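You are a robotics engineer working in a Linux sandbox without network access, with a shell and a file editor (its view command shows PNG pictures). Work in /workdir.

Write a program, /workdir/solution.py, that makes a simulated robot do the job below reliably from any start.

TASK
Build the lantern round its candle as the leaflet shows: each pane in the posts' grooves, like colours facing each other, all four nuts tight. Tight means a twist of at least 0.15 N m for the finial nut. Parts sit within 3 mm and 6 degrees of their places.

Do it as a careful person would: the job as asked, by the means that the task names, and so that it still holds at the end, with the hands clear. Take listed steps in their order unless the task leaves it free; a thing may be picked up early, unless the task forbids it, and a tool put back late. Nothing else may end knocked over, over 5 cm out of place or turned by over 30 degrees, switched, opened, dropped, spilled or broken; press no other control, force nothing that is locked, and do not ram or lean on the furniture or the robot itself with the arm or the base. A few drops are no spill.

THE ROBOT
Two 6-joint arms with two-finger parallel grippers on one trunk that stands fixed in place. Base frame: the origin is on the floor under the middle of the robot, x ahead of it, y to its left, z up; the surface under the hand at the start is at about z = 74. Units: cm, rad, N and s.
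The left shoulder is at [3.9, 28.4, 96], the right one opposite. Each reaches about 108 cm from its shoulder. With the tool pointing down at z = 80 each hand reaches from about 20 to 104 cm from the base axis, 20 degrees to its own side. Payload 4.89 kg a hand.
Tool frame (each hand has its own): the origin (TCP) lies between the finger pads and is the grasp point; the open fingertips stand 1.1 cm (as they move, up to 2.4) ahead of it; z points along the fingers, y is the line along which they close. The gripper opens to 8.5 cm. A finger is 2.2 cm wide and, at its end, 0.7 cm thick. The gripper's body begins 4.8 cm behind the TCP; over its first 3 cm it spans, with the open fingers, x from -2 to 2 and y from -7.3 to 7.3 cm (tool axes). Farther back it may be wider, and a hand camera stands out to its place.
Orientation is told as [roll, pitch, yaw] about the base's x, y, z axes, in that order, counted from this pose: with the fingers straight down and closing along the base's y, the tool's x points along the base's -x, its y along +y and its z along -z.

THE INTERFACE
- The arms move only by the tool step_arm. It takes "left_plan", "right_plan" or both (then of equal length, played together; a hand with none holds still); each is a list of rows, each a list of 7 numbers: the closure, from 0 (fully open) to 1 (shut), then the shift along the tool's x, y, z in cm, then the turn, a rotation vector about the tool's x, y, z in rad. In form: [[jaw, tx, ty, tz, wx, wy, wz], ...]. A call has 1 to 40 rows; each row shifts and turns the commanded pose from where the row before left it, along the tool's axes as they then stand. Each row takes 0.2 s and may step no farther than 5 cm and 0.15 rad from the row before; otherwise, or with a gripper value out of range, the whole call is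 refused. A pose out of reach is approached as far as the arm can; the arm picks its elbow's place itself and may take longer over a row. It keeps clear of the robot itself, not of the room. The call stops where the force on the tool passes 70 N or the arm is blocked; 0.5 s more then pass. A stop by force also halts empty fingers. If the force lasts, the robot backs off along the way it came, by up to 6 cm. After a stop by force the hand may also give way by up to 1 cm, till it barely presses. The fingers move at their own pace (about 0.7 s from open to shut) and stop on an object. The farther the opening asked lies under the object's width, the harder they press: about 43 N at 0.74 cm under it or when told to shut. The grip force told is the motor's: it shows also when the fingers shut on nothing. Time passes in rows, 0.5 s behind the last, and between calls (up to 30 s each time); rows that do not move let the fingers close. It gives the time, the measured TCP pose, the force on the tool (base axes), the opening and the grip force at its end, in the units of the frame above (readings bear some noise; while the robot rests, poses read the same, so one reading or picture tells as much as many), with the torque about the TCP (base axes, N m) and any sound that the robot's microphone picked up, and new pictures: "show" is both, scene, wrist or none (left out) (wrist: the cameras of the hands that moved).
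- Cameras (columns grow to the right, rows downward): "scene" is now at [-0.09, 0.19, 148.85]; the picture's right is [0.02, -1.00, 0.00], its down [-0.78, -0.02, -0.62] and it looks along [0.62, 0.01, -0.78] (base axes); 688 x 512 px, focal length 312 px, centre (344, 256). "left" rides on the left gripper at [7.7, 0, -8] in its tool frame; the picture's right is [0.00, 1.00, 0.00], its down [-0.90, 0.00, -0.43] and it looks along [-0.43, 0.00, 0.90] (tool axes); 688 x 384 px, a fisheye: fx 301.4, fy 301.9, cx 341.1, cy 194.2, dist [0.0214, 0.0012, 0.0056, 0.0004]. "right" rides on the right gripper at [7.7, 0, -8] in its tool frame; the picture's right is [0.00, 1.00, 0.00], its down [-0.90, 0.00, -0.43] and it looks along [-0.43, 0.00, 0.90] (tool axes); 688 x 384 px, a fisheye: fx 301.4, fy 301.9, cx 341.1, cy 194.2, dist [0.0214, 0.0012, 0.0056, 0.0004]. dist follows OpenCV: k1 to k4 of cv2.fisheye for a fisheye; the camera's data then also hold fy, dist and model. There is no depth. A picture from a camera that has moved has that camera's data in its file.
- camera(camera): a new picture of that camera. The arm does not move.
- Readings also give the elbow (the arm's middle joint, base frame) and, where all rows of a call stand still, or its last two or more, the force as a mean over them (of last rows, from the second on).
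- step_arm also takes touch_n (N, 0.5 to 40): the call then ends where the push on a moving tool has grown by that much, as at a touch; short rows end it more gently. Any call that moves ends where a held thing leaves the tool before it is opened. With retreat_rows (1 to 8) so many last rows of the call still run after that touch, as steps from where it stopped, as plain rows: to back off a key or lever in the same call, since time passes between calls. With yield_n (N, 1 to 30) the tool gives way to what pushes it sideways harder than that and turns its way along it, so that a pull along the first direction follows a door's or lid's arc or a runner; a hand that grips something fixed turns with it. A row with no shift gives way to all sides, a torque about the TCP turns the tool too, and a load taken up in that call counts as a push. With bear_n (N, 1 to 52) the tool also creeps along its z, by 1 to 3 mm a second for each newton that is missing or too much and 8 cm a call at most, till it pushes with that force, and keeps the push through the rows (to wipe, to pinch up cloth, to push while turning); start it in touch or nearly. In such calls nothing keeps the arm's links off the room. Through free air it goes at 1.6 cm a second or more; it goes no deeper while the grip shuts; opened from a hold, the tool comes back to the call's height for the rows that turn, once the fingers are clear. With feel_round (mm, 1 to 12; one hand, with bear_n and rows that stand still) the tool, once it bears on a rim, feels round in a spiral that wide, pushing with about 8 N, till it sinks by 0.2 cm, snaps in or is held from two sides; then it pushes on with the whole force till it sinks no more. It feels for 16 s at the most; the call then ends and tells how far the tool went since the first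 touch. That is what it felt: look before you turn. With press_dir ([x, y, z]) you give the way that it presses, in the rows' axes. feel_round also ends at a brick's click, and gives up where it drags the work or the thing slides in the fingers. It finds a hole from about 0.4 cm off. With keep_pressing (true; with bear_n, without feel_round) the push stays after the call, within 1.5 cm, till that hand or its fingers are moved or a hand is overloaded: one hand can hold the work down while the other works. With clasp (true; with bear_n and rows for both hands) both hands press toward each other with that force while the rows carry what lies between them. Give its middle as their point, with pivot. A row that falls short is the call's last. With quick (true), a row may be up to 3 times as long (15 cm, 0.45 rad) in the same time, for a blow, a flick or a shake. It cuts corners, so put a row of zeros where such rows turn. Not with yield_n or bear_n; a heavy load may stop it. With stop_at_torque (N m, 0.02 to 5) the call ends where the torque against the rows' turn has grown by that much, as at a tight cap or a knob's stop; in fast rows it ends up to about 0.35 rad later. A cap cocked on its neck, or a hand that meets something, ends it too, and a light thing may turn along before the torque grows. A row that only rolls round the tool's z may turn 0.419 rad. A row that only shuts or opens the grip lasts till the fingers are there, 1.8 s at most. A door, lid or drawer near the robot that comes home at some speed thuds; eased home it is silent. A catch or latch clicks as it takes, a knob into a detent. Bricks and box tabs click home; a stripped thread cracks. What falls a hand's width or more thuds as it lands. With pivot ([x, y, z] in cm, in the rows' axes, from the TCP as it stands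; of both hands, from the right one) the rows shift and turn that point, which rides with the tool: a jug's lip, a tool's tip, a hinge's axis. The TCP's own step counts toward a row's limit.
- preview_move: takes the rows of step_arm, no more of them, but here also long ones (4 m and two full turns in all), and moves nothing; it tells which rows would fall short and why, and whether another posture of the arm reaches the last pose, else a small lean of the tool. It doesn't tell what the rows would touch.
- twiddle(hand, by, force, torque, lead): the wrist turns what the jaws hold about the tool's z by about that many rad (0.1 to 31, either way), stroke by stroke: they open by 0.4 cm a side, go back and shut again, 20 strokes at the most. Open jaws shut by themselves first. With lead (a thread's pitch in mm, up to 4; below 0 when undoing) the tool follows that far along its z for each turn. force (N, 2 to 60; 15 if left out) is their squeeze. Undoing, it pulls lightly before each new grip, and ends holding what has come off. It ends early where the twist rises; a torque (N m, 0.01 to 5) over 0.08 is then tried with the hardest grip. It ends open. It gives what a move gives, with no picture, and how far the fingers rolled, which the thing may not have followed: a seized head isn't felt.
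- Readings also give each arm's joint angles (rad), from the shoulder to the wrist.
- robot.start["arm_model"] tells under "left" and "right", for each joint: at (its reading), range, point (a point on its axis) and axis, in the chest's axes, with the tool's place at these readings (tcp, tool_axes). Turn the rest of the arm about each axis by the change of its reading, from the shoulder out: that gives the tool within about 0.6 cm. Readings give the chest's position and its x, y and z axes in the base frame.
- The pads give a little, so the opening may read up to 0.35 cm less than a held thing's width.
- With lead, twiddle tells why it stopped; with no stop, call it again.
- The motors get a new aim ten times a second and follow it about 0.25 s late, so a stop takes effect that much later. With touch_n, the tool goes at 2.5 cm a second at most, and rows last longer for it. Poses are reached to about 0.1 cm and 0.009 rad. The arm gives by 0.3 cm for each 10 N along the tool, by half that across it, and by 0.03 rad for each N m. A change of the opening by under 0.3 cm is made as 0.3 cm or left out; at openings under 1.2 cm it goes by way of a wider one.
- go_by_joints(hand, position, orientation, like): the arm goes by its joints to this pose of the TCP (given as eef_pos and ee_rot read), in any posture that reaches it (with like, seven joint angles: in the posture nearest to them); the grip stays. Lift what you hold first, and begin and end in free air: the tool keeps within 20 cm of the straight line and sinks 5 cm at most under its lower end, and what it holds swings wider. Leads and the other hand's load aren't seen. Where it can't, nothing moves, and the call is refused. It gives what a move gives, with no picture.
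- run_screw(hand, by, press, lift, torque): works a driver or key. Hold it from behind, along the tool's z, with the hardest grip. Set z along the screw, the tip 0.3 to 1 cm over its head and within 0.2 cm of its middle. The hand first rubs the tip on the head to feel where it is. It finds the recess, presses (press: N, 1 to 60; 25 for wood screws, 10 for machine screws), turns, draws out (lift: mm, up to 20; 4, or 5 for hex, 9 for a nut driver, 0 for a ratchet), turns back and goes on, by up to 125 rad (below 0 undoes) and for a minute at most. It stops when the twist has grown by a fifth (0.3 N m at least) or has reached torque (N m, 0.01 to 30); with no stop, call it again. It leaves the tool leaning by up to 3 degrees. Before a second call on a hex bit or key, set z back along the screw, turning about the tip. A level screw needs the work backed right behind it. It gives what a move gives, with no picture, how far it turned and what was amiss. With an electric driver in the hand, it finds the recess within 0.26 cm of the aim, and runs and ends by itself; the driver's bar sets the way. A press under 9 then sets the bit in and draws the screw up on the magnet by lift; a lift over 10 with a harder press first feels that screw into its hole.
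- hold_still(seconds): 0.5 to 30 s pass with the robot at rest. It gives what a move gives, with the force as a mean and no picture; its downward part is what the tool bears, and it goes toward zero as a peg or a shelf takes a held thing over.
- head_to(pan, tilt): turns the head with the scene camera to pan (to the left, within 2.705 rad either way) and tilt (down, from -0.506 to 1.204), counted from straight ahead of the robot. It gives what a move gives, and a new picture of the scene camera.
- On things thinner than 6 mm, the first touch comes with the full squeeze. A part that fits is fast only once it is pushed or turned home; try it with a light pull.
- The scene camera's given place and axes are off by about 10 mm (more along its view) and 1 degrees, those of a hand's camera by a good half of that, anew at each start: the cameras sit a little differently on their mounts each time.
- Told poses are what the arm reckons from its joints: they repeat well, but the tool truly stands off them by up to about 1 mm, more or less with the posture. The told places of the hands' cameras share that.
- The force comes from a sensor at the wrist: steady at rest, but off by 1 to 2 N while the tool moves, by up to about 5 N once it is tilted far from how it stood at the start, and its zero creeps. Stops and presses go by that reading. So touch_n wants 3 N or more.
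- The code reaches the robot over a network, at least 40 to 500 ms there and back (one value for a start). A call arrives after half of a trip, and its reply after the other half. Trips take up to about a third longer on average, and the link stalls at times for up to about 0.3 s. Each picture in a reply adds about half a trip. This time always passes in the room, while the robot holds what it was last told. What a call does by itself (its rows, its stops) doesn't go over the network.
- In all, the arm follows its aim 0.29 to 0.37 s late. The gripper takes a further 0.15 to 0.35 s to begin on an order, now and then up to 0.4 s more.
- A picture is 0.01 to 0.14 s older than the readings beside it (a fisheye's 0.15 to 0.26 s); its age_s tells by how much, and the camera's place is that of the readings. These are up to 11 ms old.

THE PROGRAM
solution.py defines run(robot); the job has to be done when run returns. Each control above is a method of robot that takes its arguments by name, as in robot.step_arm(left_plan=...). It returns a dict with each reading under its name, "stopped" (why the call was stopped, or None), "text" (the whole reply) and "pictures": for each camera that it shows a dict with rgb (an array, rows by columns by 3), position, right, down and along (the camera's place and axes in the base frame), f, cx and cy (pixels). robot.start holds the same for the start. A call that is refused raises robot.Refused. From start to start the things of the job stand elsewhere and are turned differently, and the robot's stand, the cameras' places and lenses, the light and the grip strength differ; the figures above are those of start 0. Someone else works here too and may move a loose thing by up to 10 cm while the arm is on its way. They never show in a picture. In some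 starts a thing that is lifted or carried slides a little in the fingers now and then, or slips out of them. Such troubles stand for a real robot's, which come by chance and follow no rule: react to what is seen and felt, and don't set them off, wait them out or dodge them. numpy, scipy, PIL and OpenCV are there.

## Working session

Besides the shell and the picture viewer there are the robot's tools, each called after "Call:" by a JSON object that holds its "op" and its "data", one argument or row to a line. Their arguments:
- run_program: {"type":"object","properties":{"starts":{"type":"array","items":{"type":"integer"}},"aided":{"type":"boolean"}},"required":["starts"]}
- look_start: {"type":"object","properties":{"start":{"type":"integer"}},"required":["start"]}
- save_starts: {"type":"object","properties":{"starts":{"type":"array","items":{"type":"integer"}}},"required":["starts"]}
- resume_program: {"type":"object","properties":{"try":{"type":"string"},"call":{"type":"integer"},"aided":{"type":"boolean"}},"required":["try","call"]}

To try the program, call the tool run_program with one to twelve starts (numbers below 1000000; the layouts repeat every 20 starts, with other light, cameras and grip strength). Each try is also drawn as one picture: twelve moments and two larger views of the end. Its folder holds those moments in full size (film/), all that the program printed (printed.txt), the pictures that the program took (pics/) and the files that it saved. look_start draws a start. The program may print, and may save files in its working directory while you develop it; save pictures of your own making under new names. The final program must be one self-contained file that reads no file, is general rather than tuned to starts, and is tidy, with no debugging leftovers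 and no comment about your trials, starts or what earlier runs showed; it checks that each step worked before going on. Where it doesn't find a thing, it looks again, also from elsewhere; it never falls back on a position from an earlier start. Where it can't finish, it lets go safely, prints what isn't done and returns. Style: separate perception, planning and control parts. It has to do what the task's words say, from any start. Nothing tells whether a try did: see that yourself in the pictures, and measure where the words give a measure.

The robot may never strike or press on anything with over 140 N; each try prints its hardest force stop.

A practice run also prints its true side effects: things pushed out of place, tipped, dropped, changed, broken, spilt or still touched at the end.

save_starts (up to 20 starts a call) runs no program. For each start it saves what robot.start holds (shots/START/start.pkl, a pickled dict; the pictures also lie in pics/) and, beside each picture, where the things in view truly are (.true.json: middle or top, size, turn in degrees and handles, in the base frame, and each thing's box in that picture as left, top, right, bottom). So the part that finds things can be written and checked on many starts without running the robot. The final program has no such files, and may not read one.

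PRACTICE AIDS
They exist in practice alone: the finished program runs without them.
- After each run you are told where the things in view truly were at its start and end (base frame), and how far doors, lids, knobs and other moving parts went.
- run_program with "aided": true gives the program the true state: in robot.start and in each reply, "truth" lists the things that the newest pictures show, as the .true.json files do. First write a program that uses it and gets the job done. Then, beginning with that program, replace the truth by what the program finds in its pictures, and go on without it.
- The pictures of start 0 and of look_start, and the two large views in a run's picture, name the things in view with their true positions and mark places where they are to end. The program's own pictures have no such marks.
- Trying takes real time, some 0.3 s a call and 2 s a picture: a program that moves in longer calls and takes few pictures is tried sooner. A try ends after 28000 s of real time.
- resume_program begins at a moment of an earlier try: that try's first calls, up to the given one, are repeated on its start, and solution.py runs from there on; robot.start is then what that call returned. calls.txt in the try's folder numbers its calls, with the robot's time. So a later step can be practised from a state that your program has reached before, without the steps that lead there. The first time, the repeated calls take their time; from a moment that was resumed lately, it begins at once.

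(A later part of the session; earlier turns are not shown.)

```bash
cd /workdir && cat src/d_reach.py src/d_plan.py src/e_control.py src/f_screw.py
```

```text
from c_measure import *
# =============================================================================
# Planning: what an arm can reach
# =============================================================================


class Reach:
    """The geometry of one arm, elbow up, taken from the robot's own model of it."""

    WRIST_STOP, TIGHTEST_FOLD, TRUNK_ROOM = 2.95, 27.0, 30.0

    def __init__(self, start, side):
        model = start["arm_model"][side]
        points, across = np.array(model["point"]), np.array(model["axis"][1])
        spans = np.diff(points, axis=0)
        lengths = np.linalg.norm(spans - np.outer(spans @ across, across), axis=1)
        self.shoulder = points[0] + start["chest position"]
        self.offset = (points[5] - points[0]) @ across
        self.span = lengths[2] + lengths[3]
        self.drop = (model["tcp"] - points[5]) @ np.array(model["tool_axes"][2])
        wrist = model["tcp"] - self.drop * np.array(model["tool_axes"][2])
        self.knuckle = np.linalg.norm(wrist - points[5])

    def posture(self, tool):
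        """The arm's heading, its wrist's two joints (base frame) and the last joint's angle."""
        wrist = tool[:3, 3] - self.drop * tool[:3, 2]
        x, y, _ = wrist - self.shoulder
        heading = np.arctan2(y, x) - np.arcsin(self.offset / max(np.hypot(x, y), 20))
        out = np.cross(tool[:3, 2], [-np.sin(heading), np.cos(heading), 0])
        out /= np.linalg.norm(out)
        return heading, wrist, wrist - self.knuckle * out, np.arctan2(-out @ tool[:3, 1], -out @ tool[:3, 0])

    def slack(self, tool):
        """How many cm farther the arm could stretch; below zero where the pose is too far away."""
        inner = self.posture(tool)[2]
        return self.span - np.sqrt(max(((inner - self.shoulder) ** 2).sum() - self.offset ** 2, 0))

    def allows(self, tool):
        """Whether the wrist keeps off its stop, the shoulder and the trunk."""
        _, outer, inner, roll = self.posture(tool)
        return (abs(roll) < self.WRIST_STOP and np.linalg.norm(inner - self.shoulder) > self.TIGHTEST_FOLD
                and np.hypot(*outer[:2]) > self.TRUNK_ROOM)

    def unwound_yaw(self, tool):
        """The tool's yaw, counted so that the last joint needn't pass its stop."""
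        heading, _, _, roll = self.posture(tool)
        return heading + roll + wrapped(yaw_of(tool) - heading - roll)

    def upright_tool(self, position, roll):
        """The tool pointing down at this position, with the last joint at this angle."""
        return tool_pose(position, self.posture(tool_pose(position))[0] + roll)

    def within(self, tool, spare=1.5):
        """The pose, drawn toward the shoulder as far as need be."""
        for _ in range(4):
            lack = spare - self.slack(tool)
            if lack <= 0:
                break
            heading = self.posture(tool)[0]
            tool = shifted(tool, -1.05 * lack * np.array([np.cos(heading), np.sin(heading), 0]))
        return tool

    def path(self, start, end, stride):
        """Poses from start to end that ease in and out and stay within reach."""
        yaws = [self.unwound_yaw(frame) for frame in (start, end)]
        first, last = (rotation([0, 0, -yaw]) @ frame[:3, :3] for yaw, frame in zip(yaws, (start, end)))
        swing, way = rotation_vector(first.T @ last), end[:3, 3] - start[:3, 3]
        spare = min(1.0, self.slack(start), self.slack(end)) - 0.3
        size = max(np.linalg.norm(way) / stride, (abs(yaws[1] - yaws[0]) + np.linalg.norm(swing)) / 0.14)
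        for count in range(int(np.ceil(size + 1e-6)), 400):
            steps = np.array([0.35, 0.7, *np.ones(count - 2), 0.7, 0.35] if count > 2 and stride > 1 else np.ones(count))
            frames = [self.within(pose(start[:3, 3] + part * way,
                                       rotation([0, 0, yaws[0] + part * (yaws[1] - yaws[0])])
                                       @ first @ rotation(part * swing)), spare)
                      for part in np.cumsum(steps) / steps.sum()]
            if np.linalg.norm(np.diff([frame[:3, 3] for frame in [start, *frames]], axis=0), axis=1).max() < 4.9:
                break
        return frames
from d_reach import *
# =============================================================================
# Planning: the order of work, grips and free ways
# =============================================================================

# The leaflet's steps after the base. Poses count from the base; a post's grooves face its x and y.
SEATS = [
    Thing("candle", pose(BASE_FLOOR * UP)),
    *(Thing("post", upright(at + BASE_FLOOR * UP, (2 + n) * QUARTER)) for n, at in enumerate(corners(ROD_OFFSET))),
    *(Thing("pane", upright(BASE_FLOOR * UP, n * QUARTER) @ pose([0, ROD_OFFSET, 0]), ("violet", "amber")[n % 2])
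      for n in (3, 1, 0, 2)),
    Thing("roof", pose((BASE_FLOOR + POST_HEIGHT) * UP)),
    *(Thing("nut", pose(corners(ROD_OFFSET)[n] + (BASE_FLOOR + POST_HEIGHT + ROOF_PLATE) * UP)) for n in (0, 2, 1, 3)),
]


@dataclass(frozen=True)
class Handling:
    contacts: tuple     # heights over the foot at which the pads may bear, the best first
    ahead: float        # how far that is ahead of the TCP
    opening: float      # the opening for closing in
    width: tuple        # the openings that mean a good hold
    grips: int          # in how many turns the part can be gripped
    turns: int          # in how many turns it fits its seat
    entry: float        # height over the table at which its foot meets the lantern


HANDLING = {
    "candle": Handling((2.7, 4.1), 0.8, 6.5, (3.9, 4.6), 24, 24, RING_TOP),
    "post": Handling((7.9, 9.4), 0.6, 3.6, (1.8, 2.2), 4, 1, ROD_TOP),
    "pane": Handling((9.3,), 0.9, 2.6, (0.15, 0.45), 2, 2, BASE_FLOOR + POST_HEIGHT),
    "roof": Handling((3.1,), 1.3, 5.5, (3.3, 3.8), 8, 4, ROD_TOP),
    "nut": Handling((0.8,), 1.85, 4.2, (2.2, 2.75), 24, 24, ROD_TOP),
}
SIDE_GRIPS = {"candle": ((3.3, 2.5), 1.0), "post": ((7.5, 5.5, 9.5, 3.5, 1.5), 2.7)}    # contacts and ahead, when toppled
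STANDS_ALONE = ("candle", "post", "nut")
TILTS, SLANTS = (0.0, 0.2, -0.2, 0.35, -0.35, 0.5, -0.5), (QUARTER / 2, 0.5, 0.2, QUARTER, 1.15, 2.0, 1.5 * QUARTER)
SPARE_REACH, WRIST_RADIUS, MOST_LEAN, NEAREST_SPOT = 0.6, 6.0, 0.9, 41.0


def grip_on(contact, ahead, yaw=0.0, tilt=0.0):
    """The tool's pose in the part's frame."""
    return tool_pose(contact * UP, yaw, tilt) @ pose(-ahead * UP)


def grips_on(thing, tilts):
    """The grips to try on a thing, in groups from the best on. A tilted tool is held higher, to spare its fingertips."""
    handling = HANDLING[thing.kind]
    yaws = 2 * np.pi * np.arange(handling.grips) / handling.grips
    if thing.toppled:
        contacts, ahead = SIDE_GRIPS[thing.kind]
        return [[grip_on(contact, ahead, yaw, side * slant) for yaw in yaws for side in (1, -1)]
                for slant in SLANTS for contact in contacts]
    return [[grip_on(contact + 0.9 * abs(tilt), handling.ahead, yaw, tilt) for yaw in yaws]
            for tilt in tilts for contact in handling.contacts]


@cache
def hand_skin(opening):
    """Points on the gripper and its camera, in the tool frame."""
    tip, half = fingertip(opening), opening / 2
    solids = [block(2.0, 7.3, 4.5, (0, 0, -9.2)), cylinder(3.9, 8, (0, 0, -17.2)),
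              block(1.3, 2.2, 4.6, (-4.3, 0, -12.3)), block(1.75, 2.0, 3.8, (8.05, 0, -11.6))]
    for side in (-1, 1):
        solids += [block(1.1, 0.68, 3.8, (0, side * (half + 0.68), tip - 3.8)),
                   block(1.75, 1.6, tip + 0.9, (0, side * (half + 1.6), -4.7)),
                   block(1.75, 0.7, 1.5, (0, side * (half + 3.9), -4.7))]
    return np.concatenate([solid.skin(0.9) for solid in solids])


def load_skin(held):
    return np.concatenate([solid.skin(0.9) for solid in held.solids])


def safe_height(things, tool, held=None):
    """The TCP's height at which hand and load pass over everything but the leaflet."""
    tops = [thing.top for thing in things if thing.kind != "leaflet"]
    points = hand_skin(2.0) if held is None else np.concatenate([hand_skin(2.0), load_skin(held)])
    return max(tops) + 1.5 - (points @ tool[2, :3]).min()


def feasible(reach, tool, kind, table):
    """Whether the arm can take this pose, with the pads about level and the hand off the table."""
    return (-tool[2, 2] > np.cos(MOST_LEAN) and abs(tool[2, 1]) < 0.3
            and reach.slack(tool) >= SPARE_REACH and reach.allows(tool)
            and carry_points(tool, hand_skin(HANDLING[kind].width[0]))[:, 2].min() > table + 0.15)


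def clearance(reach, tool, held, things):
    """The least room that the hand has on its way between this pose and the safe height."""
    if not feasible(reach, tool, held.kind, table_under(things)):
        return -np.inf
    solids = [solid for thing in things if thing.kind == "leaflet" or gap(thing.pose, tool) < 30 for solid in thing.solids]
    least, top = 3.0, safe_height(things, tool, held)
    for z in np.linspace(tool[2, 3], top, 2 + int(max(top - tool[2, 3], 0) / 2.5)):
        frame = reach.within(at_height(tool, z), SPARE_REACH)
        points = hand_skin(HANDLING[held.kind].opening)
        if gap(frame, tool) > 0.01:
            if held.kind not in ROUND:
                return -np.inf
            points = np.concatenate([points, load_skin(held)])
        points, wrist = carry_points(frame, points), np.array(reach.posture(frame)[1:3])
        for solid in solids:
            least = min(least, solid.distance(points).min(), solid.distance(wrist).min() - WRIST_RADIUS)
        if least < 0:
            break
    return least


@dataclass
class Transfer:
    """Which hand takes which thing by which grip to which seat; place is the seat's pose in the turn chosen."""
    side: str
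    thing: Thing
    grip: np.ndarray
    seat: Thing
    place: np.ndarray


@dataclass
class Planner:
    """Finds transfers among the things as they stand. Each method gives the best one of its kind, or None."""
    hands: dict             # for each side, the arm's reach and its tool's pose
    base: np.ndarray
    things: list
    table_top: np.ndarray   # spots well within the table's edge
    margin: float = 0.4     # the room that a hand wants when it picks something up

    def others(self, thing):
        return [other for other in self.things if other is not thing]

    def ways_to_pick(self, thing, grips):
        """For each of the grips that a hand can take on the thing: side, grip and cost."""
        for (side, (reach, now)), grip in product(self.hands.items(), grips):
            pick = thing.pose @ grip
            room = clearance(reach, pick, Thing(thing.kind, inverse(grip)), self.others(thing))
            if room >= self.margin:
                effort = 0.04 * abs(pick[1, 3] - reach.shoulder[1]) + 0.15 * abs(reach.unwound_yaw(pick) - reach.unwound_yaw(now))
                yield side, grip, effort + 3 * abs(pick[2, 1]) - min(room, 2.5) - 0.3 * min(reach.slack(pick), 3)

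    def transfer(self, thing, seats, tilts=TILTS):
        """Brings the thing to one of the seats, by the best grip and then in their order."""
        turns = HANDLING[thing.kind].turns
        for grips in grips_on(thing, tilts):
            picks = list(self.ways_to_pick(thing, grips))
            for seat in seats:
                options, rooms = [], {}
                for (side, grip, cost), turn in product(picks, range(turns)):
                    place = seat.pose @ upright([0, 0, 0], 2 * np.pi * turn / turns)
                    reach, tool = self.hands[side][0], self.base @ place @ grip
                    key = side, *np.round(tool[:3, 1:3].ravel(), 1)
                    if key not in rooms:
                        rooms[key] = clearance(reach, tool, Thing(thing.kind, inverse(grip)), self.others(thing))
                    if rooms[key] > 0.1:
                        effort = (0.1 * abs(reach.unwound_yaw(tool) - reach.unwound_yaw(thing.pose @ grip))
                                  + 0.05 * gap(tool @ NOMINAL_MOUNT, self.base) - min(rooms[key], 1.5))
                        options.append((cost + effort, Transfer(side, thing, grip, seat, place)))
                if options:
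                    return min(options, key=lambda option: option[0])[1]
        return None

    def assembly(self, thing, seats):
        """Brings the thing to a seat that nothing has fallen on. A nut can only be screwed on with the tool upright."""
        fallen = [solid for other in self.others(thing) if other.toppled for solid in other.solids]
        seats = [seat for seat in seats
                 if all(solid.distance(load_skin(Thing(seat.kind, self.base @ seat.pose))).min() > 0.3 for solid in fallen)]
        return self.transfer(thing, seats, TILTS[:1] if thing.kind == "nut" else TILTS)

    def open_spots(self, thing, standing=True):
        """Seats for the thing on the table, counted from the base: in the open, and where both hands can reach."""
        shape, spots = SHAPES[thing.kind][0], np.insert(self.table_top[::37], 2, self.base[2, 3], axis=1)
        room = np.min([solid.distance(spots + 0.1 * UP) for other in self.others(thing) for solid in other.solids], 0)
        room = np.minimum(room, np.linalg.norm(spots - self.base[:3, 3], axis=1) - 14) - (not standing) * shape.height / 2
        merit = np.minimum(room, 9) - 0.1 * np.linalg.norm(spots - thing.pose[:3, 3], axis=1)
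        handy = [spots[n] for n in np.argsort(-merit) if room[n] > 4 and NEAREST_SPOT < spots[n, 0] < self.base[0, 3]
                 and all(reach.slack(tool_pose(spots[n] + 25 * UP)) > 3 for reach, _ in self.hands.values())][:60:20]
        if standing:
            places = [upright(spot, turn * QUARTER) for spot in handy for turn in range(1 if thing.kind in ROUND else 4)]
        else:
            places = [lying(spot + (shape.half[0] + shape.radius) * UP, turn * QUARTER) @ pose(-shape.height / 2 * UP)
                      for spot in handy for turn in (1, 3, 0, 2)]
        return [Thing(thing.kind, inverse(self.base) @ place) for place in places]

    def standing_aside(self, thing):
        """Stands the thing in the open."""
        return self.transfer(thing, self.open_spots(thing)) if thing.kind in STANDS_ALONE else None

    def laying_aside(self, thing):
        """Lays a toppled thing down in the open, in such a way that it can be stood up from there."""
        rest = replace(self, things=self.others(thing))
        seats = [seat for seat in self.open_spots(thing, standing=False)
                 if rest.standing_aside(Thing(thing.kind, self.base @ seat.pose))]
        return self.transfer(thing, seats)

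    def making_room(self, thing):
        """Moves a nut away that stands close to the thing."""
        def distance(nut):
            return min(solid.distance(nut.pose[:3, 3]) for solid in thing.solids)

        nuts = sorted((other for other in self.others(thing) if other.kind == "nut"), key=distance)
        return next(filter(None, (self.standing_aside(nut) for nut in nuts if distance(nut) < 6)), None)

    def next_step(self, parts, seats):
        """Gets one of the parts nearer to one of the seats. Toppled parts go first."""
        toppled, standing = ([part for part in parts if part.toppled == down] for down in (True, False))
        order = ((self.standing_aside, toppled), (self.laying_aside, toppled), (partial(self.assembly, seats=seats), standing),
                 (self.standing_aside, standing), (self.making_room, parts))
        return next(filter(None, (plan(thing) for plan, group in order for thing in group)), None)
from d_plan import *
# =============================================================================
# Control: one arm
# =============================================================================


class Setback(Exception):
    """A step didn't work out, and is to be tried anew after a fresh look."""


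class Arm:
    """Moves one hand through poses, grips, and takes the hand's pictures."""

    STILL = [0.0] * 6

    def __init__(self, robot, side):
        self.robot, self.side = robot, side
        self.reach = Reach(robot.start, side)
        self.mount, self.wood = NOMINAL_MOUNT, None
        self.reading = robot.start
        self.aim = self.pose
        self.jaw = 0.0
        self.held = None            # the thing in the fingers, posed in the tool's frame

    @property
    def pose(self):
        axes = Rotation.from_euler("xyz", self.reading[self.side + "_ee_rot"]).as_matrix()
        return pose(self.reading[self.side + "_eef_pos"], axes @ FINGERS_DOWN)

    @property
    def opening(self):
        return self.reading[self.side + "_width"]

    @property
    def force(self):
        return np.array(self.reading.get(self.side + "_mean force", self.reading[self.side + "_ft_force"]))

    @property
    def twist(self):
        return self.reading[self.side + "_moment"][2]

    @property
    def wrist_angle(self):
        return self.reading[self.side + "_joint angles"][-1]

    @property
    def load_pose(self):
        return self.pose @ self.held.pose

    def height_over(self, goal):
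        """How far the load's foot is above the goal."""
        return self.load_pose[2, 3] - goal[2, 3]

    def send(self, rows, **options):
        """Plays rows. Returns why the call was stopped, or None."""
        plan = [[float(value) for value in (self.jaw, *row)] for row in rows]
        self.reading = self.robot.step_arm(**{self.side + "_plan": plan}, **options)
        self.aim = self.pose
        self.check_hold()
        return self.reading["stopped"]

    def check_hold(self):
        if self.held and self.opening < HANDLING[self.held.kind].width[0] - 0.03:
            name, self.held = self.held.name, None
            raise Setback(f"the {name} left the {self.side} hand")

    def follow(self, *targets, stride=4.0, **options):
        """Goes through the targets. Returns why it stopped early, or None."""
        frames = [self.aim]
        for target in targets:
            frames += self.reach.path(frames[-1], target, stride)
        steps = [inverse(before) @ after for before, after in zip(frames, frames[1:])]
        rows = [[*step[:3, 3], *rotation_vector(step)] for step in steps] + [self.STILL] * 2
        for first in range(0, len(rows), 40):
            stopped = self.send(rows[first:first + 40], **options)
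            if stopped:
                return stopped
        self.aim = frames[-1]
        return None

    def move(self, *targets, stride=4.0):
        """Goes through free air."""
        for _ in range(3):
            stopped = self.follow(*targets, stride=stride)
            if stopped:
                raise Setback(f"the {self.side} hand was stopped: {stopped}")
            miss = inverse(self.aim) @ self.pose
            if np.linalg.norm(miss[:3, 3]) < 0.12 and np.linalg.norm(rotation_vector(miss)) < 0.012:
                return
            self.aim, targets = self.pose, targets[-1:]
        if np.linalg.norm(miss[:3, 3]) > 0.5:
            raise Setback(f"the {self.side} hand fell short of its aim")

    def travel(self, target, height):
        """Goes up to the height, across, and down to the target."""
        ends = [self.reach.within(at_height(frame, max(height, frame[2, 3])), SPARE_REACH) for frame in (self.aim, target)]
        self.move(*[frame for frame, end in zip(ends, (self.aim, target)) if frame[2, 3] > end[2, 3] + 0.05], target)

    def feel(self, target, force=5.0, stride=0.45):
        """Goes slowly to the target. True if it touched something on the way."""
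        return self.follow(target, stride=stride, touch_n=force) is not None

    def centre_load(self, goal):
        """Takes out what the arm missed in landing, so that the load's foot is right over the goal."""
        for _ in range(3):
            miss = (goal[:3, 3] - self.load_pose[:3, 3]) * [1, 1, 0]
            if np.abs(miss).max() < 0.035:
                return
            self.follow(shifted(self.aim, miss))

    def grip(self, opening):
        aim, self.jaw = self.aim, float(np.clip(1 - opening / FULL_OPENING, 0, 1))
        if not self.send([self.STILL]):
            self.aim = aim

    def release(self, opening):
        self.held = None
        self.grip(opening)

    def look(self):
        picture = self.robot.camera(camera=self.side)["pictures"][self.side]
        view = View(picture, self.pose[:3, 3], self.mount, self.opening)
        view.wood = self.wood
        return view

    def loaded(self, view):
        """The view, with what the hand's load hides left out."""
        view.load = [solid.moved(view.tool) for solid in self.held.solids] if self.held else []
        return view
from e_control import *
# =============================================================================
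# Control: screwing a nut on
# =============================================================================


class Screwing:
    """Screws one nut down its rod, stroke by stroke, and counts how far it has turned."""

    WOUND_UP, ROLL_STEP, STROKE_STEPS = 2.5, 0.4, 13
    PITCH, LEAST_TURN = 0.1, 30.0
    SNUG, TIGHT, TIGHT_ENOUGH = 0.12, 0.3, 0.22
    CLEAR = 3.4

    def __init__(self, arm):
        self.arm, self.turned = arm, 0.0

    def wound_up(self, position):
        """The upright tool at this position, with the wrist turned back for a stroke."""
        return self.arm.reach.upright_tool(position, self.WOUND_UP)

    def stroke(self, lead=0.0, **options):
        """Turns clockwise as far as the wrist goes. True if the twist stopped it."""
        arm, before = self.arm, self.arm.wrist_angle
        row = [0, 0, lead * self.ROLL_STEP / (2 * np.pi), 0, 0, self.ROLL_STEP]
        stopped = arm.send([row] * self.STROKE_STEPS + [arm.STILL], stop_at_torque=self.SNUG, **options)
        print("      stroke", round(arm.wrist_angle - before, 2), arm.pose[:3, 3], arm.force, arm.twist, arm.opening, stopped) #DBG
        self.turned += abs(arm.wrist_angle - before)
        return stopped is not None

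    def start(self):
        """Lowers the nut from just over the rod's tip, gives it a first turn, and tries it with a light pull."""
        arm, self.turned = self.arm, 0.0
        if not arm.feel(raised(arm.aim, -1.0), 3, 0.1):
            raise Setback("the nut didn't meet its rod")
        print("      nut touch", arm.load_pose[:3, 3]) #DBG
        self.stroke(bear_n=3)
        arm.move(raised(arm.aim, 0.1))
        caught = arm.feel(raised(arm.aim, 0.4), 3, 0.05)
        print("      pull", caught, arm.pose[:3, 3], arm.force) #DBG
        if not caught:
            raise Setback("the nut hasn't caught its thread")

    def grip_anew(self, tool):
        """Lets go of the nut, turns to the tool pose and grips again. Returns the twist read with open fingers."""
        arm = self.arm
        arm.release(self.CLEAR)
        back = arm.reach.unwound_yaw(tool) - arm.reach.unwound_yaw(arm.pose)
        count = int(abs(back) / self.ROLL_STEP) + 1
        arm.send([[0, 0, 0, 0, 0, -back / count]] * count + [arm.STILL])
        arm.move(tool)
        idle = arm.twist
        arm.grip(0)
        if arm.opening < HANDLING["nut"].width[0]:
            raise Setback("the nut isn't on its rod")
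        return idle

    def tighten(self, position):
        """Turns on in small steps. True once the nut holds against the twist; pads that slip round it give less."""
        arm = self.arm
        idle = self.grip_anew(arm.reach.upright_tool(position, 1.5))
        for step in range(30):
            arm.send([[0, 0, 0, 0, 0, 0.03]] * 2 + [arm.STILL] * 2)
            print("      tighten", round(arm.twist - idle, 2), end="") #DBG
            if abs(arm.twist - idle) >= (self.TIGHT if step < 14 else self.TIGHT_ENOUGH):
                return True
        return False

    def finish(self, position):
        """Runs the nut down, with the TCP at the position, tightens it and lets go."""
        for _ in range(14):
            self.grip_anew(self.wound_up(position))
            if self.stroke(self.PITCH) and self.turned > self.LEAST_TURN and self.tighten(position):
                print("\n      turned", self.turned) #DBG
                self.arm.release(self.CLEAR)
                return
        raise Setback("the nut doesn't come tight")
```

```bash
cd /workdir && cat src/g_job.py
```

```text
from f_screw import *
# =============================================================================
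# The job
# =============================================================================

OUTWARD = {"left": 1, "right": -1}
NOMINAL_TABLE = 74.0
SURVEY_SPOTS = ((48, 32), (68, 32), (88, 32), (84, 9), (66, 9), (48, 9))
CALIBRATION_POSES = (((0, 0, 28), 0, 0), ((0, 4, 20), -QUARTER, 0.4), ((0, -4, 19), -QUARTER, -0.45),
                     ((0, 4, 19), QUARTER, -0.45), ((0, 0, 18), QUARTER, 0), ((0, 0, 18), 0, 0))
ENTRY_SPOTS = sorted(((0.12 * (n + m % 2 / 2), 0.09 * m) for n in range(-3, 3) for m in range(-2, 3)),
                     key=lambda spot: np.hypot(spot[0], 1.5 * spot[1]))[:19]
PLACE_TOLERANCE, TURN_TOLERANCE = 0.3, np.radians(4)
SLIDE_ROOM, HOVER = 2.5, 4.0
TRIES = 6


class Job:
    """Keeps track of what is where, and builds the lantern part by part."""

    def __init__(self, robot):
        self.arms = {side: Arm(robot, side) for side in OUTWARD}
        self.table = NOMINAL_TABLE
        self.bases = {}             # the base's pose as each hand reckons it
        self.built = {}             # for each filled seat, the part, posed from the base
        self.tight = []             # the seats of the nuts that are tight
        self.loose = []             # all that stands beside the lantern
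        self.screwing = None
        self.jostled = False        # whether the lantern may have been pushed since it was last located
        self.table_top = None
        self.let_go_at = pose()     # where a hand last parted with something
        self.surveys = 0

    # ---- what is where

    def lantern(self, side="left"):
        base = self.bases[side]
        return [Thing("base", base)] + [Thing(part.kind, base @ part.pose, part.colour) for part in self.built.values()]

    def things(self, side="left", without=None):
        return [thing for thing in self.loose if thing is not without] + self.lantern(side)

    def planner(self, things=None):
        hands = {side: (arm.reach, arm.aim) for side, arm in self.arms.items()}
        return Planner(hands, self.bases["left"], things or self.things(), self.table_top)

    def move_lantern(self, side, base):
        change = base @ inverse(self.bases[side])
        self.bases = {hand: change @ old for hand, old in self.bases.items()}

    # ---- moving about

    def safe_height(self, arm, tool):
        if not self.bases:
            return self.table + 22
        return max(safe_height(self.things(), frame, arm.held) for frame in (arm.aim, tool)) + bool(arm.held) * SLIDE_ROOM

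    def go(self, arm, tool):
        """Takes this hand to a pose, once the other one is out of the way."""
        for other in self.arms.values():
            if other is not arm:
                self.park(other)
        arm.travel(tool, self.safe_height(arm, tool))

    def park(self, arm):
        rest = tool_pose([45, 50 * OUTWARD[arm.side], self.table + 30])
        if gap(arm.aim, rest) > 1:
            arm.travel(rest, self.safe_height(arm, rest))

    def view_from(self, arm, tool, spare=1.5):
        self.go(arm, arm.reach.within(tool, spare))
        return arm.look()

    # ---- looking

    def survey_views(self, arm):
        """Pictures of the hand's half of the table. Each survey takes them from other places."""
        x, y = ((0, 0), (4, 5), (-4, -4))[self.surveys % 3]
        arm.grip(FULL_OPENING)
        views = [self.view_from(arm, tool_pose([ahead + x, (aside + y) * OUTWARD[arm.side], self.table + 33],
                                               0, -0.2 if ahead < 80 else 0))
                 for ahead, aside in SURVEY_SPOTS]
        arm.wood = wood_tint(views, self.table)
        for view in views:
            view.wood = arm.wood
        return views

    def survey_both(self):
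        views = {side: self.survey_views(arm) for side, arm in self.arms.items()}
        self.surveys += 1
        return views, Evidence(views["left"] + views["right"], self.table)

    def get_bearings(self):
        """Finds the base, calibrates each hand's camera on it, and maps the table."""
        self.bases = {}
        views, evidence = self.survey_both()
        base, bases = Finder(evidence).base(), {}
        if base is None:
            raise Setback("the base isn't to be seen")
        for side in ("right", "left"):
            arm = self.arms[side]
            close = [self.view_from(arm, tool_pose(base[:3, 3] + offset, yaw, tilt))
                     for offset, yaw, tilt in CALIBRATION_POSES]
            fit, arm.mount = calibrate(close + views[side], base)
            print("      calibration", side, fit.share(), P(fit.pose), fit.mount_step) #DBG
            if fit.share() < 0.75:
                raise Setback("the base isn't where it was seen")
            bases[side] = fit.pose
            for view in views[side]:
                view.camera = view.tool @ arm.mount
        self.bases, self.table = bases, np.mean([base[2, 3] for base in bases.values()])
        self.take_stock(Evidence(views["left"] + views["right"], self.table))

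    def take_stock(self, evidence):
        finder, wanted = Finder(evidence), Counter(seat.kind for seat in SEATS if seat not in self.built)
        self.loose, self.table_top = finder.all_round(self.bases["left"], wanted), finder.top
        for kind, guess in (("candle", finder.stray_candles), ("post", finder.stray_posts)):
            if sum(thing.kind == kind for thing in self.loose) < wanted[kind]:
                stray = find_stray(evidence.views, kind, guess(self.things()), self.things(), self.let_go_at)
                self.loose += [stray] if stray else []
        print("\n      stock", [(t.name, *np.round(t.pose[:2, 3], 1).tolist()) for t in self.loose]) #DBG

    def survey(self):
        """Maps the table anew, and follows the lantern if it has been moved."""
        views, evidence = self.survey_both()
        base, parts, views = self.bases["left"], list(self.built.values()), views["left"] + views["right"]
        fit = fit_lantern(views, base, parts, [], 0.5)
        print("      resurvey", fit.share(), P(inverse(base) @ fit.pose)) #DBG
        found = Finder(evidence).base(any(part.kind == "roof" for part in parts)) if fit.share() < 0.55 else None
        if found is not None:
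            guess = upright([*found[:2, 3], base[2, 3]], yaw_of(base) + wrapped(yaw_of(found) - yaw_of(base), QUARTER))
            fit = max(fit, fit_lantern(views, guess, parts, [], 1.5), key=Fit.share)
        if fit.share() >= 0.55 and corner_shift(base, fit.pose) > 0.25:
            self.move_lantern("left", fit.pose)
            self.jostled = True
        self.take_stock(evidence)

    def locate_lantern(self, arm):
        """Measures the lantern's place from three sides. Returns the views."""
        base = self.bases[arm.side]
        spot = [*base[:2, 3], self.safe_height(arm, tool_pose(base[:3, 3])) + 1]
        views = [self.view_from(arm, arm.reach.upright_tool(spot, roll)) for roll in (-2.1, 0, 2.1)]
        fit = fit_lantern(views, base, list(self.built.values()), self.loose, 0.4)
        print(f"      located {arm.side}: {len(fit.met)} {fit.share():.2f}", P(inverse(base) @ fit.pose)[[0, 1, 5]], self.jostled) #DBG
        if fit.share() >= 0.55:
            self.move_lantern(arm.side, fit.pose)
            self.jostled = False
        return views

    def sight_lantern(self, arm, view):
        """Checks that the lantern stands where it did, as far as the view shows it."""
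        base = self.bases[arm.side]
        fit = fit_lantern([view], base, list(self.built.values()), self.loose, 0.2)
        print(f"      lantern: {len(fit.met)} {fit.share():.2f}", P(inverse(base) @ fit.pose)[[0, 1, 5]]) #DBG
        if len(fit.met) >= 30 and (fit.share() < 0.35 or corner_shift(base, fit.pose) > 0.5):
            self.jostled = True
            raise Setback("the lantern isn't where it was")

    def remeasure(self, arm, thing, view):
        found = measure_resting(view, thing, self.things(arm.side, thing))
        if found is None:
            raise Setback(f"the {thing.name} isn't where it was seen")
        thing.pose = found

    def views_of(self, transfer):
        """Measures the part from the safe height, from up to three sides. Yields the views so far."""
        arm, thing = self.arms[transfer.side], transfer.thing
        pick, views = thing.pose @ transfer.grip, []
        arm.grip(HANDLING[thing.kind].opening)
        above = arm.reach.within(at_height(pick, self.safe_height(arm, pick) + 1))
        for tool in (above, *(arm.reach.upright_tool(above[:3, 3], roll) @ pose([-4, 0, -2]) for roll in (QUARTER, -QUARTER))):
            views.append(self.view_from(arm, tool))
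            self.remeasure(arm, thing, views[-1])
            yield views

    def look_over(self, transfer):
        """Checks that the part is there, and finds out where a candle has its wick and a standing post its grooves."""
        thing, looks = transfer.thing, self.views_of(transfer)
        if thing.kind == "candle" and lean_of(thing.pose) > 1:
            thing.pose = wick_ahead(list(looks)[-1], thing)
        elif thing.kind == "candle" and not thing.toppled:
            if not any(wick_on_top(views[-1], thing) for views in looks):
                thing.pose = thing.end_for_end().pose
        elif thing.kind == "post" and not thing.toppled:
            for views in looks:
                thing.pose, clarity = grooves_ahead(views, thing.pose)
                print("      grooves", round(clarity, 2)) #DBG
                if clarity > 0.25:
                    break
        else:
            next(looks)

    def confirm(self, arm, part):
        """Looks at a part that was just put down. Returns its pose, or None where it can't be made out."""
        above = at_height(tool_pose(part.pose[:3, 3], yaw_of(arm.aim)), self.safe_height(arm, arm.aim) + 2)
        for tool in (above, above @ pose([-4, 3, -2]), above @ pose([-4, -3, -2])):
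            found = measure_resting(self.view_from(arm, tool), part, self.things(arm.side), 0.25)
            if found is not None:
                return found
        return None

    # ---- choosing

    def open_seats(self, name):
        return [seat for seat in SEATS if seat.name == name and seat not in self.built]

    def choose(self, parts):
        """The next transfer for these parts; where there is no other, one that leaves the hand hardly any room."""
        planner, seats = self.planner(), self.open_seats(parts[0].name)
        transfer = planner.next_step(parts, seats) or replace(planner, margin=0.05).next_step(parts, seats)
        if transfer is None:
            raise Setback(f"no hand can get at the {parts[0].name}")
        return transfer

    # ---- picking up

    def take(self, arm, thing, grip):
        """Comes down on the thing with open fingers and grips it."""
        pick, handling = thing.pose @ grip, HANDLING[thing.kind]
        arm.move(at_height(pick, thing.top + 3.5))
        if arm.feel(pick):
            raise Setback(f"something is in the way of the {thing.name}")
        arm.grip(0)
        if not handling.width[0] <= arm.opening <= handling.width[1]:
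            raise Setback(f"the fingers didn't close on the {thing.name}")
        landing = between_pads(inverse(arm.pose) @ pick, thing.kind == "roof")
        arm.held = Thing(thing.kind, landing @ inverse(grip), thing.colour)

    def pick_up(self, transfer):
        arm, thing = self.arms[transfer.side], transfer.thing
        arm.grip(HANDLING[thing.kind].opening)
        self.go(arm, at_height(thing.pose @ transfer.grip, thing.top + 5))
        self.remeasure(arm, thing, arm.look())
        self.take(arm, thing, transfer.grip)
        self.loose.remove(thing)
        arm.move(arm.reach.within(raised(arm.aim, 3.2), SPARE_REACH), stride=0.8)

    # ---- putting down

    def mind_slide(self, arm, view):
        """Allows for any slide of the load in the fingers. False if the view doesn't tell how it sits."""
        slide = measure_slide(view, arm.held)
        if slide is not None:
            arm.held.pose = slide @ arm.held.pose
        return slide is not None

    def hover(self, arm, goal):
        """Holds the load a little above the goal. Returns the view from there, or None if it's unclear how the load sits."""
        def tool():
            return raised(goal, HOVER) @ inverse(arm.held.pose)

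        for _ in range(4):
            before = tool()
            view = self.view_from(arm, before, SPARE_REACH)
            if not self.mind_slide(arm, view):
                return None
            if corner_shift(before, tool()) < 0.15:
                break
        return view

    def line_up(self, arm, goal):
        """Brings the load's foot just over the place where it meets the lantern on its way to the goal."""
        mouth = at_height(goal, self.bases[arm.side][2, 3] + HANDLING[arm.held.kind].entry)
        for _ in range(3):
            view = self.hover(arm, mouth)
            if view is None:
                raise Setback(f"the {arm.held.name} has slid in the fingers")
            self.sight_lantern(arm, arm.loaded(view))
            if not arm.feel(raised(mouth, 0.3) @ inverse(arm.held.pose)):
                return arm.centre_load(goal)
            self.jostled = True
        raise Setback(f"something is in the way of the {arm.held.name}")

    def enter(self, arm, goal):
        """Dips the load's foot from just over its entry into its hole or grooves, trying spot after spot round the goal."""
        top, start = arm.aim[2, 3], arm.height_over(goal)
        for x, y in ENTRY_SPOTS:
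            arm.centre_load(goal @ pose([x, y, 0]))
            if not arm.feel(raised(arm.aim, -min(1.5, start + 0.4)), 4, 0.15) or arm.height_over(goal) < max(start - 1, 0.35):
                return
            print("      caught at", x, y, arm.height_over(goal), arm.force) #DBG
            self.jostled = True
            arm.follow(at_height(arm.aim, top))
        raise Setback(f"the {arm.held.name} doesn't go in")

    def lower(self, arm, goal):
        """Lets the load down its rod or grooves till it stands."""
        for force in (6, 9, 12):
            if arm.height_over(goal) < 0.35:
                break
            if not arm.feel(raised(arm.aim, -max(arm.height_over(goal) - 1, 0)), force):
                arm.feel(raised(arm.aim, -arm.height_over(goal) - 0.4), force, 0.15)
            print("      lowered", force, round(arm.height_over(goal), 2), arm.force) #DBG
        if arm.height_over(goal) > 0.5:
            self.mind_slide(arm, arm.look())
        if arm.height_over(goal) > 0.5:
            raise Setback(f"the {arm.held.name} doesn't go all the way down")

    def put_on(self, arm, goal):
        """Puts the load into its place in the lantern; a nut is started on its thread."""
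        if arm.held.kind == "nut":
            self.screwing = Screwing(arm)
            turn = yaw_of(self.screwing.wound_up(goal[:3, 3]) @ arm.held.pose)
            self.line_up(arm, upright(goal[:3, 3], turn))
            self.screwing.start()
        else:
            self.line_up(arm, goal)
            self.enter(arm, goal)
            self.lower(arm, goal)

    def set_down(self, arm, goal):
        """Puts the load on the table or into the rack, by touch."""
        self.hover(arm, raised(goal, 2))
        tool = goal @ inverse(arm.held.pose)
        if not arm.feel(raised(tool, 0.8), 6):
            arm.feel(raised(tool, -0.8), 4, 0.15)

    def put_back(self, arm, thing):
        """Returns the load to where it was taken from; a post is stood on the table instead."""
        self.rise(arm)
        goals, base = [thing.pose], self.bases[arm.side]
        if thing.kind == "post":
            goals = [base @ seat.pose for seat in self.planner().open_spots(thing)
                     if clearance(arm.reach, base @ seat.pose @ inverse(arm.held.pose), arm.held, self.things()) > 0.4] + goals
        self.set_down(arm, goals[0])
        arm.release(HANDLING[thing.kind].opening - 0.4)

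    def rise(self, arm):
        height = max(arm.aim[2, 3], self.safe_height(arm, arm.aim))
        arm.follow(arm.reach.within(at_height(arm.aim, height), SPARE_REACH), stride=1.5)

    # ---- the whole

    def bring(self, transfer):
        """Carries out a transfer. Returns the part as it then stands."""
        arm, thing = self.arms[transfer.side], transfer.thing
        print(f"   t={arm.reading['time_s']} {transfer.side} {thing.name} from", thing.pose[:2, 3], "yaw", round(yaw_of(thing.pose @ transfer.grip), 2), "tilt", round(lean_of(transfer.grip), 2), "to", transfer.place[:3, 3]) #DBG
        if self.jostled:
            self.locate_lantern(arm)
        part = Thing(thing.kind, self.bases[arm.side] @ transfer.place, thing.colour)
        try:
            self.pick_up(transfer)
            (self.put_on if transfer.seat in SEATS else self.set_down)(arm, part.pose)
        except Setback:
            if arm.held:
                print("      putting back") #DBG
                self.put_back(arm, thing)
            elif gap(arm.aim @ inverse(transfer.grip), part.pose) < 1:      # lost right over its place: it may be in
                arm.release(HANDLING[thing.kind].opening - 0.4)
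                found = self.confirm(arm, part)
                if found is not None:
                    return Thing(part.kind, found, part.colour)
            raise
        finally:
            self.let_go_at = arm.aim
        arm.release(HANDLING[thing.kind].opening - 0.4)
        if thing.kind != "nut" or transfer.seat not in SEATS:
            if self.jostled:
                self.locate_lantern(arm)
                part.pose = self.bases[arm.side] @ transfer.place
            found = self.confirm(arm, part)
            part.pose = part.pose if found is None else found
        return part

    def fill(self, name):
        """Puts one more part of this name into the lantern. Returns its seat."""
        parts = sorted((thing for thing in self.loose if thing.name == name), key=lambda thing: -thing.pose[0, 3])
        if not parts:
            raise Setback(f"no {name} is to be seen")
        for _ in range(7):
            transfer = self.choose(parts)
            self.look_over(transfer)
            if transfer.thing in parts:
                parts = [transfer.thing]
                transfer = self.choose(parts)
            part, base = self.bring(transfer), self.bases[transfer.side]
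            miss = inverse(base @ transfer.place) @ part.pose
            print("      seated", P(miss)[[0, 1, 5]]) #DBG
            if transfer.seat in SEATS and gap(miss, pose()) < PLACE_TOLERANCE and abs(yaw_of(miss)) < TURN_TOLERANCE:
                self.built[transfer.seat] = Thing(part.kind, transfer.place @ miss if name == "roof" else transfer.place, part.colour)
                return transfer.seat
            self.loose.append(part)
            parts = [part] if part.name == name else parts
        raise Setback(f"the {name} doesn't come to sit right")

    def turn_post(self, post, turn):
        """Turns a post of the lantern a little, by shifting a pane that stands in its groove."""
        seat = min((seat for seat in self.built if seat.kind == "pane"), key=lambda seat: gap(seat.pose, post.pose))
        base = self.bases["left"]
        pane = Thing("pane", base @ seat.pose, seat.colour)
        others = [thing for thing in self.things() if thing.kind != "pane" or gap(thing.pose, pane.pose) > 1]
        transfer = self.planner(others).assembly(pane, [seat])
        if transfer is None:
            raise Setback("no hand can square the post")
        arm = self.arms[transfer.side]
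        goal = self.bases[arm.side] @ seat.pose
        push = np.cross(np.sign(turn) * UP, goal[:3, 3] - (self.bases[arm.side] @ post.pose)[:3, 3]) / ROD_OFFSET
        arm.grip(HANDLING["pane"].opening)
        self.go(arm, raised(goal @ transfer.grip, 5))
        self.take(arm, Thing("pane", goal, seat.colour), transfer.grip)
        arm.centre_load(shifted(goal, GROOVE_PLAY * push))
        arm.centre_load(goal)
        arm.release(HANDLING["pane"].opening - 0.4)

    def square_posts(self):
        """Checks that the panes have left the posts square, and sets them right if not."""
        arm, posts = self.arms["right"], [seat for seat in SEATS if seat.kind == "post"]
        for _ in range(5):
            views = self.locate_lantern(arm)
            turns = {post: measure_turn(views, self.bases[arm.side] @ post.pose, self.lantern(arm.side)) for post in posts}
            print("      turns", np.degrees(list(turns.values()))) #DBG
            worst = max(posts, key=lambda post: abs(turns[post]))
            if abs(turns[worst]) < TURN_TOLERANCE:
                return
            self.turn_post(worst, -turns[worst])
        print("A post stays a little out of square.")

    def fasten(self, seat):
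        """Screws the nut that was last put on tight."""
        arm = self.screwing.arm
        position = (self.bases[arm.side] @ seat.pose @ grip_on(*HANDLING["nut"].contacts, HANDLING["nut"].ahead))[:3, 3]
        if np.linalg.norm(arm.aim[:3, 3] - position) > 1.5:
            arm.release(HANDLING["nut"].opening)
            self.go(arm, self.screwing.wound_up(position + 3.5 * UP))
            if arm.feel(self.screwing.wound_up(position)):
                raise Setback("something is in the way of the nut")
        self.screwing.finish(position)
        self.tight.append(seat)

    def free_the_nuts(self):
        """Moves those nuts into the open that the finished lantern would keep the hands from."""
        base, seats = self.bases["left"], self.open_seats("nut")
        finished = [Thing("base", base)] + [Thing(seat.kind, base @ seat.pose) for seat in SEATS if seat.kind != "nut"]
        fixtures = [thing for thing in self.loose if thing.kind in ("leaflet", "board", "rack")]
        for nut in [thing for thing in self.loose if thing.kind == "nut" and gap(thing.pose, base) < 18]:
            if not self.planner(finished + fixtures).assembly(nut, seats):
                transfer = self.planner().standing_aside(nut)
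                if transfer:
                    self.look_over(transfer)
                    self.loose.append(self.bring(transfer))

    def free_hands(self):
        """Opens and raises the hands; what one still holds is first stood on whatever lies below it."""
        for arm in self.arms.values():
            if arm.held:
                arm.feel(at_height(arm.aim, self.table), 4)
            if arm.jaw == 1:
                arm.release(min(arm.opening + 1.5, FULL_OPENING))
            self.rise(arm)

    def persist(self, step, *arguments):
        """Carries out a step; after a setback it looks round afresh and tries again."""
        for attempt in range(TRIES):
            try:
                if attempt:
                    self.free_hands()
                    if self.bases:
                        self.survey()
                return step(*arguments)
            except Setback as setback:
                if attempt == TRIES - 1:
                    raise
                print(f"Looking again: {setback}.")

    def build(self):
        self.persist(self.get_bearings)
        for name in [seat.name for seat in SEATS]:
            if name == "roof":
                self.persist(self.square_posts)
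            seat = self.persist(self.fill, name)
            if name == "candle":
                self.persist(self.free_the_nuts)
            if name == "nut":
                self.persist(self.fasten, seat)

    def undone(self):
        return [seat.name for seat in SEATS if seat not in (self.tight if seat.kind == "nut" else self.built)]

    def withdraw(self):
        self.free_hands()
        for arm in self.arms.values():
            self.park(arm)


def run(robot):
    job = Job(robot)
    try:
        job.build()
        print("The lantern is built, and its four nuts are tight.")
    except (Setback, robot.Refused) as setback:
        print(f"Stopping: {setback}. Not done: {', '.join(job.undone())}.")
    try:
        job.withdraw()
    except (Setback, robot.Refused) as setback:
        print(f"The hands couldn't be drawn back: {setback}.")
```

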